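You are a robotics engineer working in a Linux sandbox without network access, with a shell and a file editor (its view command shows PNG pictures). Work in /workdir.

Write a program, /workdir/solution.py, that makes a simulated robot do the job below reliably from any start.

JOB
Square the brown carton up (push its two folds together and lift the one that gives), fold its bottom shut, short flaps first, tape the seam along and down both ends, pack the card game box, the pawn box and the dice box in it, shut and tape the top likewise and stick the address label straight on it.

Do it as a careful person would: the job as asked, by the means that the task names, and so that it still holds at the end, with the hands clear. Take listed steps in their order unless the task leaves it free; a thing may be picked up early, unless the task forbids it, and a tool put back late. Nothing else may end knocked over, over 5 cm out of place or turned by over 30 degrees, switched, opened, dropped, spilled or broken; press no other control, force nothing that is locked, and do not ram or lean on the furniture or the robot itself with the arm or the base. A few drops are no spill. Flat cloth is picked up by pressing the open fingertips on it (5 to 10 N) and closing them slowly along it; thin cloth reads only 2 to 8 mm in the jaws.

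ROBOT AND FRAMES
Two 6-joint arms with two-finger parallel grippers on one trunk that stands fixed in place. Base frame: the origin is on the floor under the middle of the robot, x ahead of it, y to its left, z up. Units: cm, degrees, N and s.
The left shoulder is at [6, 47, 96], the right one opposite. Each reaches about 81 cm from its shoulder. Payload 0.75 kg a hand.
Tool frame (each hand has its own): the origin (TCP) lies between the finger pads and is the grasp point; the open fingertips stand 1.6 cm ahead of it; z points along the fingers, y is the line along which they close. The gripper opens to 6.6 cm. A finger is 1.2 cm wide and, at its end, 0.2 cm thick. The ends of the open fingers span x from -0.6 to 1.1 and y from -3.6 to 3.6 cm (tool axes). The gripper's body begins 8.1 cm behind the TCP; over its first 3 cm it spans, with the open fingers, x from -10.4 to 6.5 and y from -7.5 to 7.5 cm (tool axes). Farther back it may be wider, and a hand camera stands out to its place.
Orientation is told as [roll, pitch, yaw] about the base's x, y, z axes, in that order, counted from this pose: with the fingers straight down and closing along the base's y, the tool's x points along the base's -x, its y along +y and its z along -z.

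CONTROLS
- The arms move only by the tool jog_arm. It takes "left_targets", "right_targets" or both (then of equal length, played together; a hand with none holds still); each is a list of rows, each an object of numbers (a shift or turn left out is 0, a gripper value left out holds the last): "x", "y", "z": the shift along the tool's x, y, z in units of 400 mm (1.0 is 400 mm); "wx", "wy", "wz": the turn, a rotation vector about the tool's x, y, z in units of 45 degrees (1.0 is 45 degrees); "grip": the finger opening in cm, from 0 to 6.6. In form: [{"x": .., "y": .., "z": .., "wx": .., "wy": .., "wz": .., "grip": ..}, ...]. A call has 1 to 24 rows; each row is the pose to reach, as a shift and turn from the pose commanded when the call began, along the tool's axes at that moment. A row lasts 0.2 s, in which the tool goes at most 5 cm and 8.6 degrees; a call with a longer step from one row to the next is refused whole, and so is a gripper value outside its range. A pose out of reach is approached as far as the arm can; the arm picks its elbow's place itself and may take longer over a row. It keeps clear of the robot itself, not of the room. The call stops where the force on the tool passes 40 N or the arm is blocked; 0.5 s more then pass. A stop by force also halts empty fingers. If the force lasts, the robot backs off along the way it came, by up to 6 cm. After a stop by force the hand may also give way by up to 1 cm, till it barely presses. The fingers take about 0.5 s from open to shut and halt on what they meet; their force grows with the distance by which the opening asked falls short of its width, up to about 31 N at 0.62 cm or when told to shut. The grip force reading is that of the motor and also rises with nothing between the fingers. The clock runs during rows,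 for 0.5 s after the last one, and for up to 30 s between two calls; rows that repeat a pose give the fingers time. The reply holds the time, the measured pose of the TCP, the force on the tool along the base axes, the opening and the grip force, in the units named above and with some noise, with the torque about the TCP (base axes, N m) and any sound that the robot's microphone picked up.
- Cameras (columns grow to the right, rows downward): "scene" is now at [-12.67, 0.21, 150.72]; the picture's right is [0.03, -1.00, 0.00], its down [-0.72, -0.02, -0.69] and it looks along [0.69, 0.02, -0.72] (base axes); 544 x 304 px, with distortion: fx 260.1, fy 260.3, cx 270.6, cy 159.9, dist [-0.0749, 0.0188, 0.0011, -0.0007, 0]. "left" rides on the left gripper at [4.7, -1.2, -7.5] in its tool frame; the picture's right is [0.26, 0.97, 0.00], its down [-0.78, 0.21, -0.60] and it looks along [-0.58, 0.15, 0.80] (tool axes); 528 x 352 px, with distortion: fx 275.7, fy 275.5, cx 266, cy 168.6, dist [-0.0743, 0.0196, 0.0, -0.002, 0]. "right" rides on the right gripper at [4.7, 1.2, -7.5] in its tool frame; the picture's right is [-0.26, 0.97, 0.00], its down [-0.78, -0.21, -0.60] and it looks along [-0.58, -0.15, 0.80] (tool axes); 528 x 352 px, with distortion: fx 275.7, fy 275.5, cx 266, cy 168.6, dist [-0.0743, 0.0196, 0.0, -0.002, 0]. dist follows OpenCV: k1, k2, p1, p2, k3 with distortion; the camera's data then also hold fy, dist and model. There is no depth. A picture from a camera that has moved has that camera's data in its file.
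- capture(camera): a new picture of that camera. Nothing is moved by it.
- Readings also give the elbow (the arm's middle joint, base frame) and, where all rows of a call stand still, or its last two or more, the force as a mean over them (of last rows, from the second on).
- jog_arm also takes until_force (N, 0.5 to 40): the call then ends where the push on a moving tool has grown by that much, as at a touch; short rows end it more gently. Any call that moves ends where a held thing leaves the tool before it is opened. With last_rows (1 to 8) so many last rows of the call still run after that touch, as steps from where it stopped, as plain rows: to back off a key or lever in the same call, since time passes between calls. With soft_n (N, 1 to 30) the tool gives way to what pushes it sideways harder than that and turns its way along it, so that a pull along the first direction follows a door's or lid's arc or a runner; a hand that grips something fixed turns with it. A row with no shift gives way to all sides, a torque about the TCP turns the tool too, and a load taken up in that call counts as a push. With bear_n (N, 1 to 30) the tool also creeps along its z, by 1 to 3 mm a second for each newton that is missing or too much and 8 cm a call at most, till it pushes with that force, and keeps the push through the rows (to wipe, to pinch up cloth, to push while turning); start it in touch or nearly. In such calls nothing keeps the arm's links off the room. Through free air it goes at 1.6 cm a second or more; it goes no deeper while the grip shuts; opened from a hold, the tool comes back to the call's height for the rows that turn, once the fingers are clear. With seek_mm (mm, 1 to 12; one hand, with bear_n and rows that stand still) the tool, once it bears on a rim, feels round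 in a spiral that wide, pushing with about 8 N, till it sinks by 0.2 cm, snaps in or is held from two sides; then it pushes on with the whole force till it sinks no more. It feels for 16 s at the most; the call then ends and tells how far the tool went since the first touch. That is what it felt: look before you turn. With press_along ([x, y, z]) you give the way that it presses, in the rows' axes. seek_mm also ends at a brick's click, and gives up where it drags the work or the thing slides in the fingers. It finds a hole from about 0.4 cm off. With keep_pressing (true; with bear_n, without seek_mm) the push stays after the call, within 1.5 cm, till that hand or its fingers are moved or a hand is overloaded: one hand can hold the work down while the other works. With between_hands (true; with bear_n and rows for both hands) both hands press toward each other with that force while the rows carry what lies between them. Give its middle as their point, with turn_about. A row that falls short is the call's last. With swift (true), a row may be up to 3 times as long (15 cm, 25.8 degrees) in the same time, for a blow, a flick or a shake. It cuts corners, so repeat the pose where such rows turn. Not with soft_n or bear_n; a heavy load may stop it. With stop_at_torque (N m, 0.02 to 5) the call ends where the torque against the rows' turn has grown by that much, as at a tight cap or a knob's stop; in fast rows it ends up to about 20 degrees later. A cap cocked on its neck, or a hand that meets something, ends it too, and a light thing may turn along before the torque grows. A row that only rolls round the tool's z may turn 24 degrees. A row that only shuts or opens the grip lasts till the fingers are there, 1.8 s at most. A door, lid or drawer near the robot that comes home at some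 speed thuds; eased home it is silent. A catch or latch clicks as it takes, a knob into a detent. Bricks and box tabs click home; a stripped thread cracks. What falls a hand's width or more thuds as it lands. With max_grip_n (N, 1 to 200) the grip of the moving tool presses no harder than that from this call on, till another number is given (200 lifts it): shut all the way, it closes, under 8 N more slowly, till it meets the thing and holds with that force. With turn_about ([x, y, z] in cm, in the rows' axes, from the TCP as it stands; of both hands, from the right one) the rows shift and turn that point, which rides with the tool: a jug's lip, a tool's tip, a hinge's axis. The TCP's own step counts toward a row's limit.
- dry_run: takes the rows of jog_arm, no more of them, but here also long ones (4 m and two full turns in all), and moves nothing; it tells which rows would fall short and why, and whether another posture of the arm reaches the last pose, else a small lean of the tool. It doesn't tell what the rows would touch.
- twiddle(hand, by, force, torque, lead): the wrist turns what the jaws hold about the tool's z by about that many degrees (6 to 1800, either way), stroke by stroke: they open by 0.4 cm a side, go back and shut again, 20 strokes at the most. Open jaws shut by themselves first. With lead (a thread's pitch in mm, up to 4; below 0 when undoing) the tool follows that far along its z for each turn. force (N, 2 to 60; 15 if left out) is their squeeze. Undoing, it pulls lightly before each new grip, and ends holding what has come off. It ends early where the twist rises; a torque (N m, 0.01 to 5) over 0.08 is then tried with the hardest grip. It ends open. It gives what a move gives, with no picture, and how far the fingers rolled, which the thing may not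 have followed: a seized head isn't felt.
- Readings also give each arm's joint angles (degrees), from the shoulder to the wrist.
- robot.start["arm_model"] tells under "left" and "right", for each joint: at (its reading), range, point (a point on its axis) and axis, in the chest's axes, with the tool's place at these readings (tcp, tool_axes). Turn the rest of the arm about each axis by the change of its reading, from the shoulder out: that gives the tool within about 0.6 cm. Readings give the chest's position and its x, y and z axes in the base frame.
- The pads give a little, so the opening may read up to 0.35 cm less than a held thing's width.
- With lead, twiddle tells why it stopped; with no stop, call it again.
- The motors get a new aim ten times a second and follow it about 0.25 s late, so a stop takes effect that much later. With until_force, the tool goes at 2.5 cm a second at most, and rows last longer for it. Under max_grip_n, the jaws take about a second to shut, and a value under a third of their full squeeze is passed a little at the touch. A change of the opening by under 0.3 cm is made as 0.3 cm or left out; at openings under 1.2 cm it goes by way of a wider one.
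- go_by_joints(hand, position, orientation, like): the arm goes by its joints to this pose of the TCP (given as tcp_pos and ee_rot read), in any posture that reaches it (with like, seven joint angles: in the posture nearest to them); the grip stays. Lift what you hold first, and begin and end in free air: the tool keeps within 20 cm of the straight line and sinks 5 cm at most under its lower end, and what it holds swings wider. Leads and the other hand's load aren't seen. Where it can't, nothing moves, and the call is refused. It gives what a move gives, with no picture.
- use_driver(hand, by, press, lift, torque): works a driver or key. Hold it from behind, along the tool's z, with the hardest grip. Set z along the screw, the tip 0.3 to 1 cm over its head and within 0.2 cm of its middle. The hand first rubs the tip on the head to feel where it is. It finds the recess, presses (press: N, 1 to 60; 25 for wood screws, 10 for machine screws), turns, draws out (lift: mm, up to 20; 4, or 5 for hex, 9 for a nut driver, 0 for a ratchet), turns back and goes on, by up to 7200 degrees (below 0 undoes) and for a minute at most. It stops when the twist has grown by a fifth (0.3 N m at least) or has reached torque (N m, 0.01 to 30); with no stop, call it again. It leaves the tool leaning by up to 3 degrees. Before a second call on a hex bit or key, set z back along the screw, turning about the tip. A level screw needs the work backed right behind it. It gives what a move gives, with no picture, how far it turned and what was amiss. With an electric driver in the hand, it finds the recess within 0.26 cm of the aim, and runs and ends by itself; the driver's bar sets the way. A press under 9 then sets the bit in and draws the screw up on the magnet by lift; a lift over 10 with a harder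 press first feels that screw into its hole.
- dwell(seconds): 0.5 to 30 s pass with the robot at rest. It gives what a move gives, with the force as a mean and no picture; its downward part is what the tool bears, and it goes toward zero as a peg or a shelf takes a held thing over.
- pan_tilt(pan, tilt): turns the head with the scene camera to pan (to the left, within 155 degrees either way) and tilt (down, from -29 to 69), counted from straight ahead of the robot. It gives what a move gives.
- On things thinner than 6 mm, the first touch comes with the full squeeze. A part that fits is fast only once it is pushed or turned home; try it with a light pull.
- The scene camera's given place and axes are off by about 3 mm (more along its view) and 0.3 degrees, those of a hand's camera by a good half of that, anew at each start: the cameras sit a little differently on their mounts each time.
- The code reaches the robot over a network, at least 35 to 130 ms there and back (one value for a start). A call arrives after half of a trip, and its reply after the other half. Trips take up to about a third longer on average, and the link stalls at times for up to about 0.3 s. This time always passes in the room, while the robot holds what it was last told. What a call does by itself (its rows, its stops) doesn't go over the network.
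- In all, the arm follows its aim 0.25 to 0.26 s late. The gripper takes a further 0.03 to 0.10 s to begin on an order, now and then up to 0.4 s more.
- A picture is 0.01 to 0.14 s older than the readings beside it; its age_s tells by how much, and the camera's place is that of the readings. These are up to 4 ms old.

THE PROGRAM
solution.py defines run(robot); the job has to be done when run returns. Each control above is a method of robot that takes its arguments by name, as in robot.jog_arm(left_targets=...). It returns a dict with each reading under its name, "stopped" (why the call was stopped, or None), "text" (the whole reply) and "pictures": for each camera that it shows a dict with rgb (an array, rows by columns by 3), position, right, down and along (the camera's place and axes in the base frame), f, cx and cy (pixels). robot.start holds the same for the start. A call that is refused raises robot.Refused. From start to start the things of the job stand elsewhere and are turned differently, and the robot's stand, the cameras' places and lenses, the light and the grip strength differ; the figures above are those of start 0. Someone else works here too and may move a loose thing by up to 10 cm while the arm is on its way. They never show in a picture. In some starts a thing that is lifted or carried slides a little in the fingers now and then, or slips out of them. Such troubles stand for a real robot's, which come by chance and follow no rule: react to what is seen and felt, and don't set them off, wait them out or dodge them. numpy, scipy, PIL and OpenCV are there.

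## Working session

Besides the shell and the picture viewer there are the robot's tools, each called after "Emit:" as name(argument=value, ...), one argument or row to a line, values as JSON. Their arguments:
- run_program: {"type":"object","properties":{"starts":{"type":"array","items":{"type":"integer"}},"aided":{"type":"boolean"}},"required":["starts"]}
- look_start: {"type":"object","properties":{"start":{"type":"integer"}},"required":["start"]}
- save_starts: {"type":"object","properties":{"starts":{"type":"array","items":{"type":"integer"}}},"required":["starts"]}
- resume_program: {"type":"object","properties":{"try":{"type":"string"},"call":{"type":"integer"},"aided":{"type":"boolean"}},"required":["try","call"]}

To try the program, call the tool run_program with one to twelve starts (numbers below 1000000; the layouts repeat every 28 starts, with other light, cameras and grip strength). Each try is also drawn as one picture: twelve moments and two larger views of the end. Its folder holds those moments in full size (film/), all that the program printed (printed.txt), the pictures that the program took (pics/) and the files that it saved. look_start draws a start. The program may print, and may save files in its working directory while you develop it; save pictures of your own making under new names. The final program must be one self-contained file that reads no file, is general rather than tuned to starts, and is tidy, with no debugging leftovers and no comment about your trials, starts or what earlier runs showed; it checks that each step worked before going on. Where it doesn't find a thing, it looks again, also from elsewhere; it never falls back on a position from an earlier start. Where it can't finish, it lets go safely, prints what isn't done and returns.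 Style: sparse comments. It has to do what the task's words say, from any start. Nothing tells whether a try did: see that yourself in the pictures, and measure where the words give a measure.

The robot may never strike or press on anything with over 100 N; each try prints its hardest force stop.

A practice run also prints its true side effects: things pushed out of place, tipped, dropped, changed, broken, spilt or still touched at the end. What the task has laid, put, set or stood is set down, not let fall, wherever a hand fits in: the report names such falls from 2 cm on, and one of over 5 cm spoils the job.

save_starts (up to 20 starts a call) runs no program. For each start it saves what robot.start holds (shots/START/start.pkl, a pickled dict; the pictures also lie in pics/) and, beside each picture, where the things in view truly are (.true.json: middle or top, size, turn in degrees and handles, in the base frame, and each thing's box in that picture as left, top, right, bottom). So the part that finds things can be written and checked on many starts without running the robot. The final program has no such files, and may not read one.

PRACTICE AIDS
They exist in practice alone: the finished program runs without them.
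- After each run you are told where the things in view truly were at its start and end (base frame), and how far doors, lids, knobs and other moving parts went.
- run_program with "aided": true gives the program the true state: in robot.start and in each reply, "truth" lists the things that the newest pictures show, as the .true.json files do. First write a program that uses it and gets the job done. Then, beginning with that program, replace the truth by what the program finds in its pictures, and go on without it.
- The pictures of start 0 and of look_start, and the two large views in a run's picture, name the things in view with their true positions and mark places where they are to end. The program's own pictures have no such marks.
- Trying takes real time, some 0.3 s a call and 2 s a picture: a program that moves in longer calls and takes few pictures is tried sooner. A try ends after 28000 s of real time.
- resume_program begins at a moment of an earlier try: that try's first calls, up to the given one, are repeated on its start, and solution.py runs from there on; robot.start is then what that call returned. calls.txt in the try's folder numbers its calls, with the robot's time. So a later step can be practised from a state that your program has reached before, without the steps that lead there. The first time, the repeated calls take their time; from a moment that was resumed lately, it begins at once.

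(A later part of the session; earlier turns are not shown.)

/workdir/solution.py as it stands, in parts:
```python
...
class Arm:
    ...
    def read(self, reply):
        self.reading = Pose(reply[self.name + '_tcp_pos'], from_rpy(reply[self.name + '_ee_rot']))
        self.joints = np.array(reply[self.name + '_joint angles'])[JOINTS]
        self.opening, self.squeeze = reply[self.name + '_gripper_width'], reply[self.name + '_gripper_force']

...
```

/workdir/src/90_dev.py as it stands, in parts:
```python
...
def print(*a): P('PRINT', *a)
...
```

View /workdir/tmp/m.png

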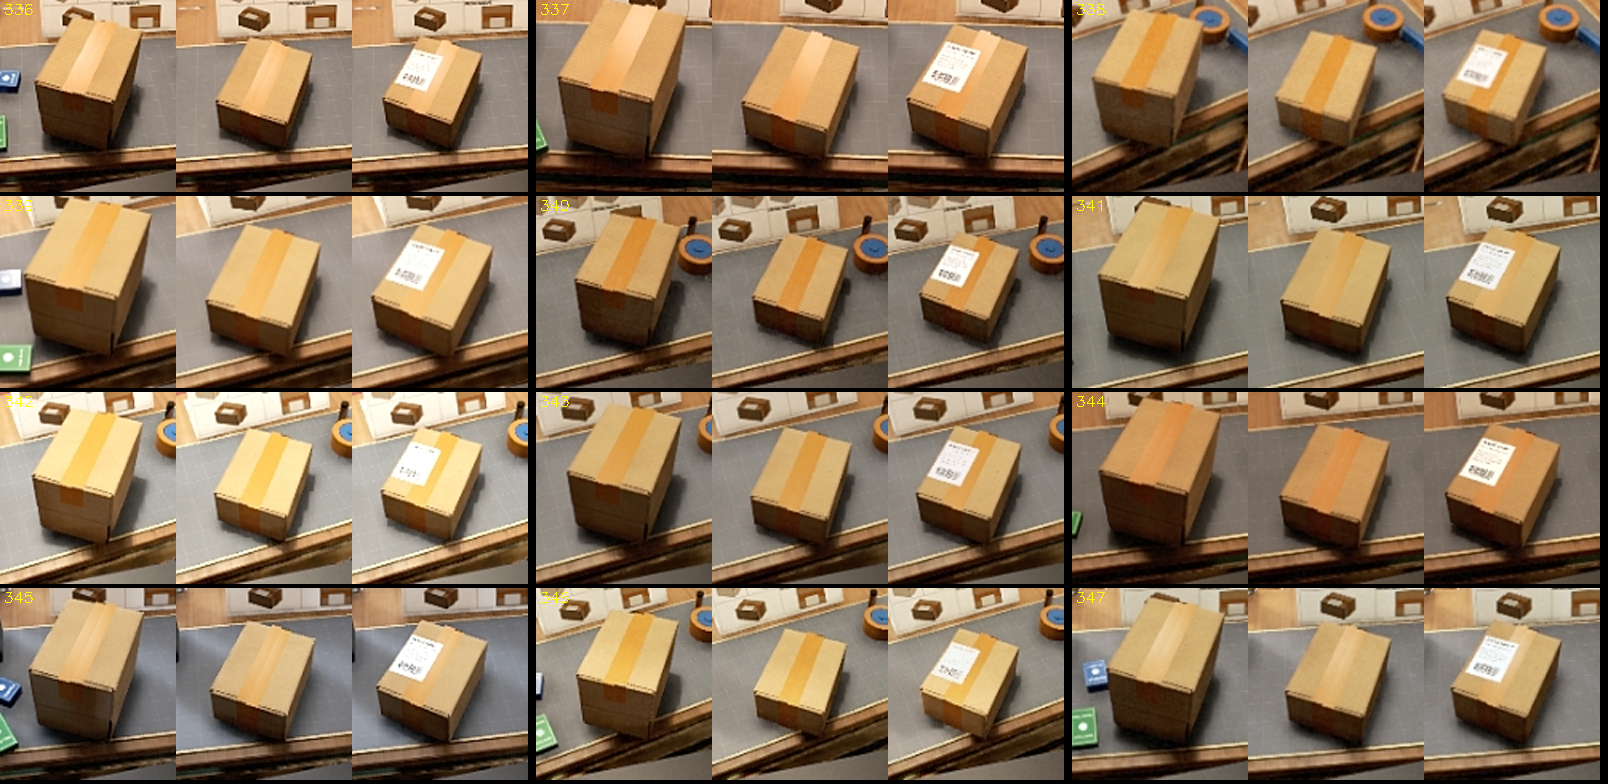

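View /workdir/runs/119_start336/film.png

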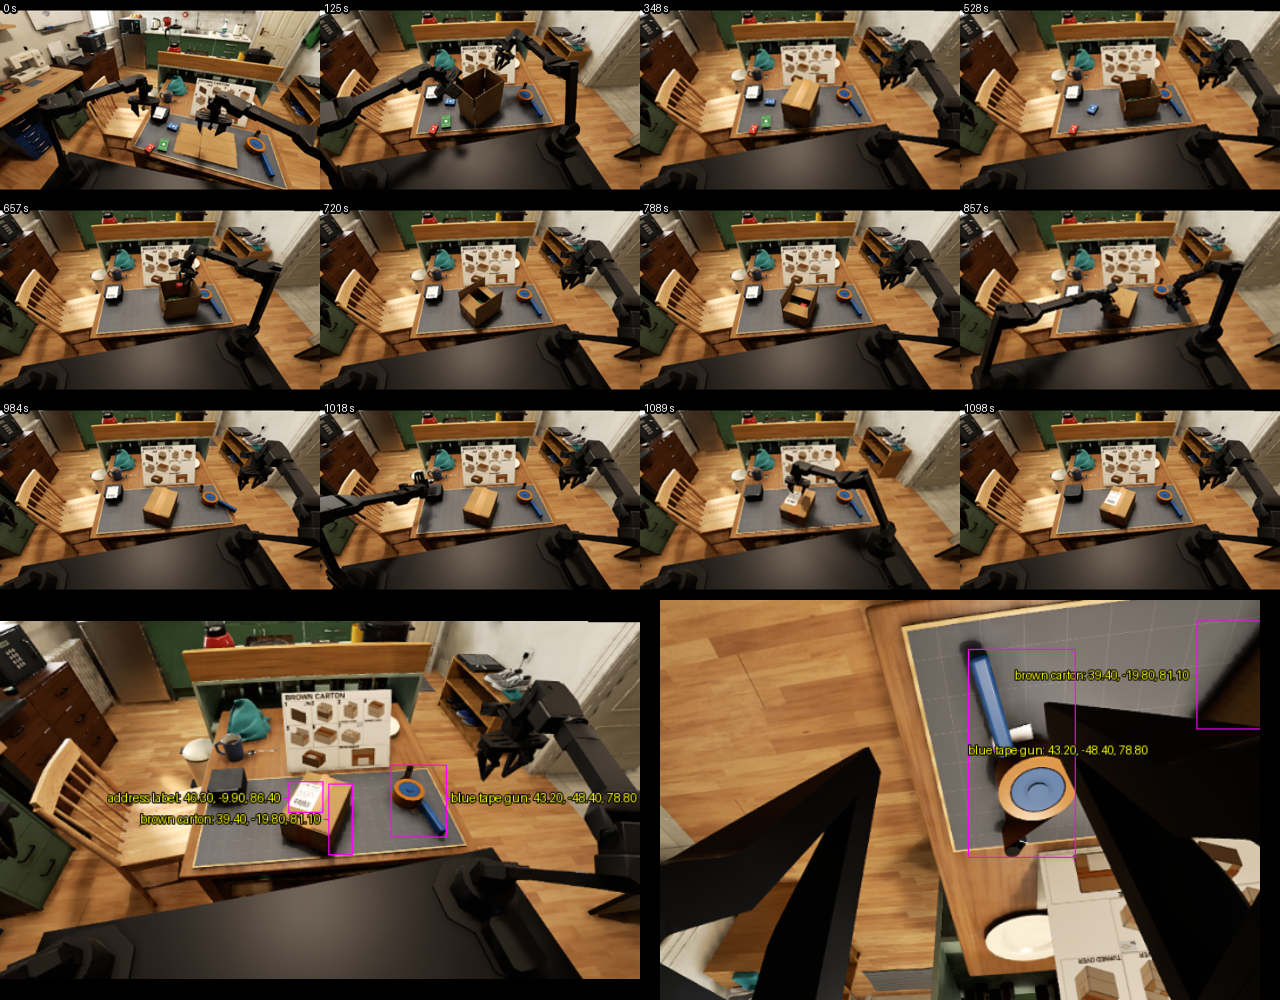

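```bash
cd /workdir && ls runs/119_start336; for f in runs/11[789]_start*/solution.py; do cmp -s $f solution.py || echo differs $f; done; ls -l --time-style=full-iso solution.py; python3 -c "import ast;ast.parse(open('solution.py').read());print('parses')"; sed -n 1,6p runs/119_start336/calls.txt | cut -c1-200; echo; ls runs/119_start336/pics/*.png | xargs -n1 basename | sort -n | tr '\n' ' ' | sed 's/.png//g'; echo; echo; ls runs/119_start337/pics/*.png | xargs -n1 basename | sort -n | tr '\n' ' ' | sed 's/.png//g'; echo; grep -n "trying again" -B12 -A6 solution.py | head -60; grep -n "retry\|attempt(" solution.py | head -30
```

```text
calls.txt
film
film.png
pics
printed.txt
solution.py
-rw-r--r-- 1 agent agent 104908 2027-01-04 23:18:11.815832804 +0000 solution.py
parses
1 1.4 s go_by_joints
2 2.8 s go_by_joints
3 4.2 s jog_arm
4 5.6 s jog_arm
5 6.9 s pan_tilt
6 7.0 s capture

000_left 000_right 000_scene 007_scene 009_right 010_left 014_right 015_left 017_right 018_left 023_scene 024_scene 028_scene 052_scene 053_scene 055_scene 066_scene 070_scene 075_scene 084_scene 086_scene 095_scene 098_scene 107_scene 109_scene 118_scene 122_scene 127_scene 131_scene 136_scene 137_scene 139_right 142_right 152_right 205_scene 206_scene 212_scene 230_scene 232_scene 240_scene 241_scene 243_left 248_left 263_right 268_right 277_scene 286_right 288_scene 290_scene 299_scene 300_scene 302_left 307_left 321_scene 323_right 325_right 327_scene 328_scene 330_left 332_scene 334_left 339_left 354_right 359_right 367_scene 375_right 377_scene 378_scene 380_left 385_left 399_right 405_right 413_scene 422_right 424_scene 426_scene 434_scene 437_scene 442_scene 450_scene 452_scene 459_scene 461_scene 469_scene 471_scene 479_scene 483_scene 488_scene 492_scene 497_scene 498_scene 500_right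 503_right 511_right 521_scene 523_right 531_scene 533_right 536_right 590_scene 591_scene 593_right 601_scene 602_scene 605_left 612_scene 613_scene 631_scene 674_scene 675_scene 

000_left 000_right 000_scene 007_scene 009_right 010_left 014_right 015_left 017_right 019_left 023_scene 024_scene 028_scene 052_scene 053_scene 055_scene 066_scene 070_scene 075_scene 084_scene 086_scene 095_scene 098_scene 107_scene 109_scene 118_scene 122_scene 127_scene 131_scene 136_scene 137_scene 140_right 143_right 153_right 208_scene 209_scene 215_scene 233_scene 235_scene 243_scene 244_scene 246_right 251_right 259_scene 269_right 271_scene 273_scene 281_scene 282_scene 284_left 288_left 303_right 308_right 316_scene 324_right 326_scene 327_scene 329_left 334_left 346_right 351_right 359_scene 369_right 371_scene 373_scene 381_scene 384_scene 389_scene 397_scene 399_scene 407_scene 409_scene 417_scene 419_scene 427_scene 431_scene 436_scene 440_scene 445_scene 446_scene 449_right 452_right 460_right 510_scene 511_scene 512_scene 515_left 521_scene 522_scene 527_scene 570_scene 571_scene 
1396-    def insist(self, step, sides=(), tries=4):
1397-        """Does a step; where it fails, clears the hands, looks anew and does it again."""
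1398-        for attempt in range(tries):
1399-            try:
1400-                if attempt:
1401-                    self.let_go()
1402-                    self.maybe += tuple(self.carton.variants(sides))
1403-                    self.see_carton(sides)
1404-                return step()
1405-            except (Failed, self.robot.Refused) as trouble:
1406-                if attempt == tries - 1:
1407-                    raise
1408:                print(f'{trouble}; trying again')
1409-
1410-    def closed_in(self, way):
1411-        """How much nearer to each other the hands have come than they were sent, along this way from left to right."""
1412-        return sum(arm.side * (arm.pose.p - arm.goal.p) @ way for arm in self.arms)
1413-
1414-    def square_up(self, forces):
```

```bash
cd /workdir && python3 - <<'E'
import cv2,numpy as np
d='runs/119_start336/pics/'
t=[]
for n in ['300_scene','307_left','321_scene','422_right','511_right','521_scene']:
    im=cv2.imread(d+n+'.png')
    if 'scene' in n: im=im[70:246,140:404]
    im=cv2.resize(im,(528,352)); cv2.putText(im,n,(5,20),0,0.7,(0,255,255),2); t.append(im)
cv2.imwrite('tmp/slips336.png',np.vstack([np.hstack(t[:3]),np.hstack(t[3:])]))
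E
```

```text
(no output)
```

View /workdir/tmp/slips336.png

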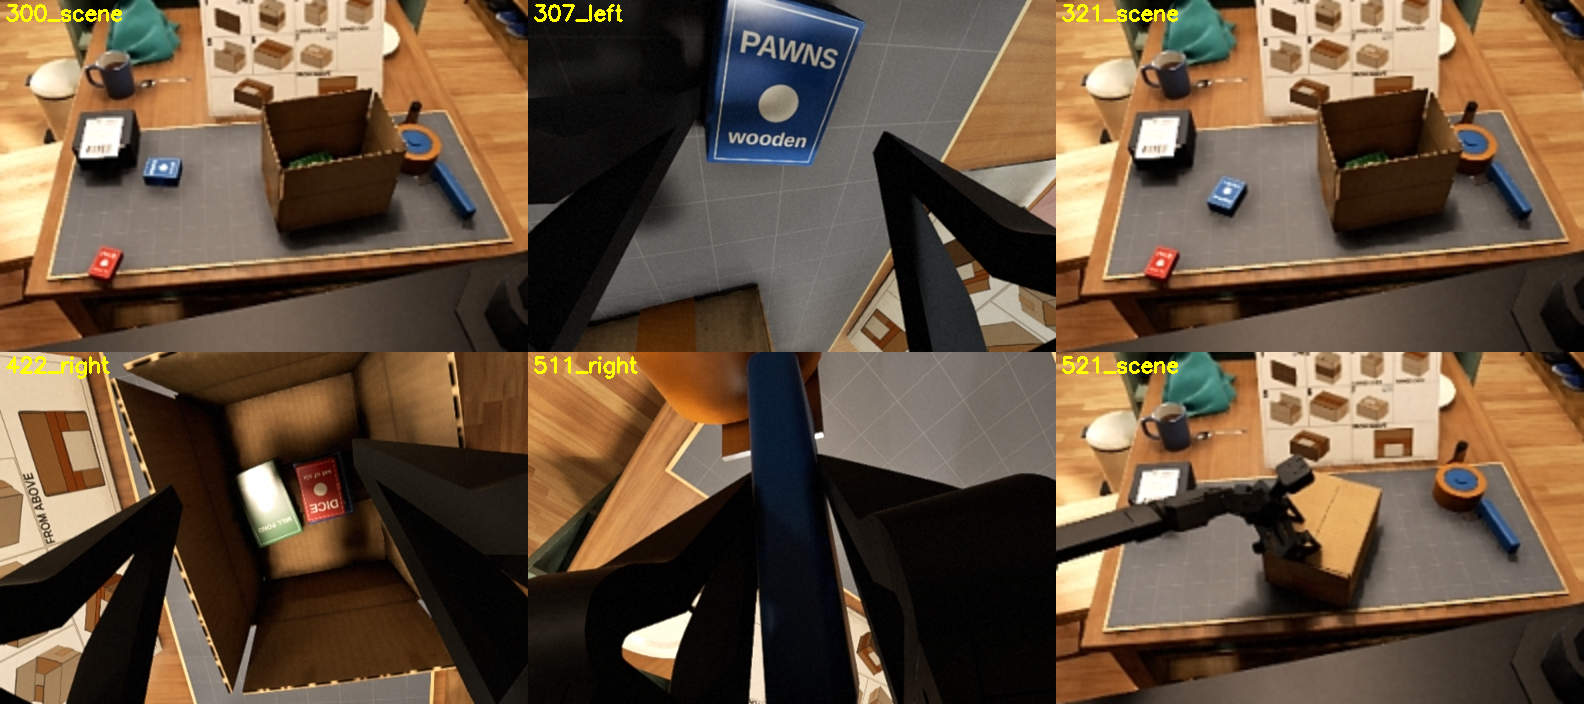

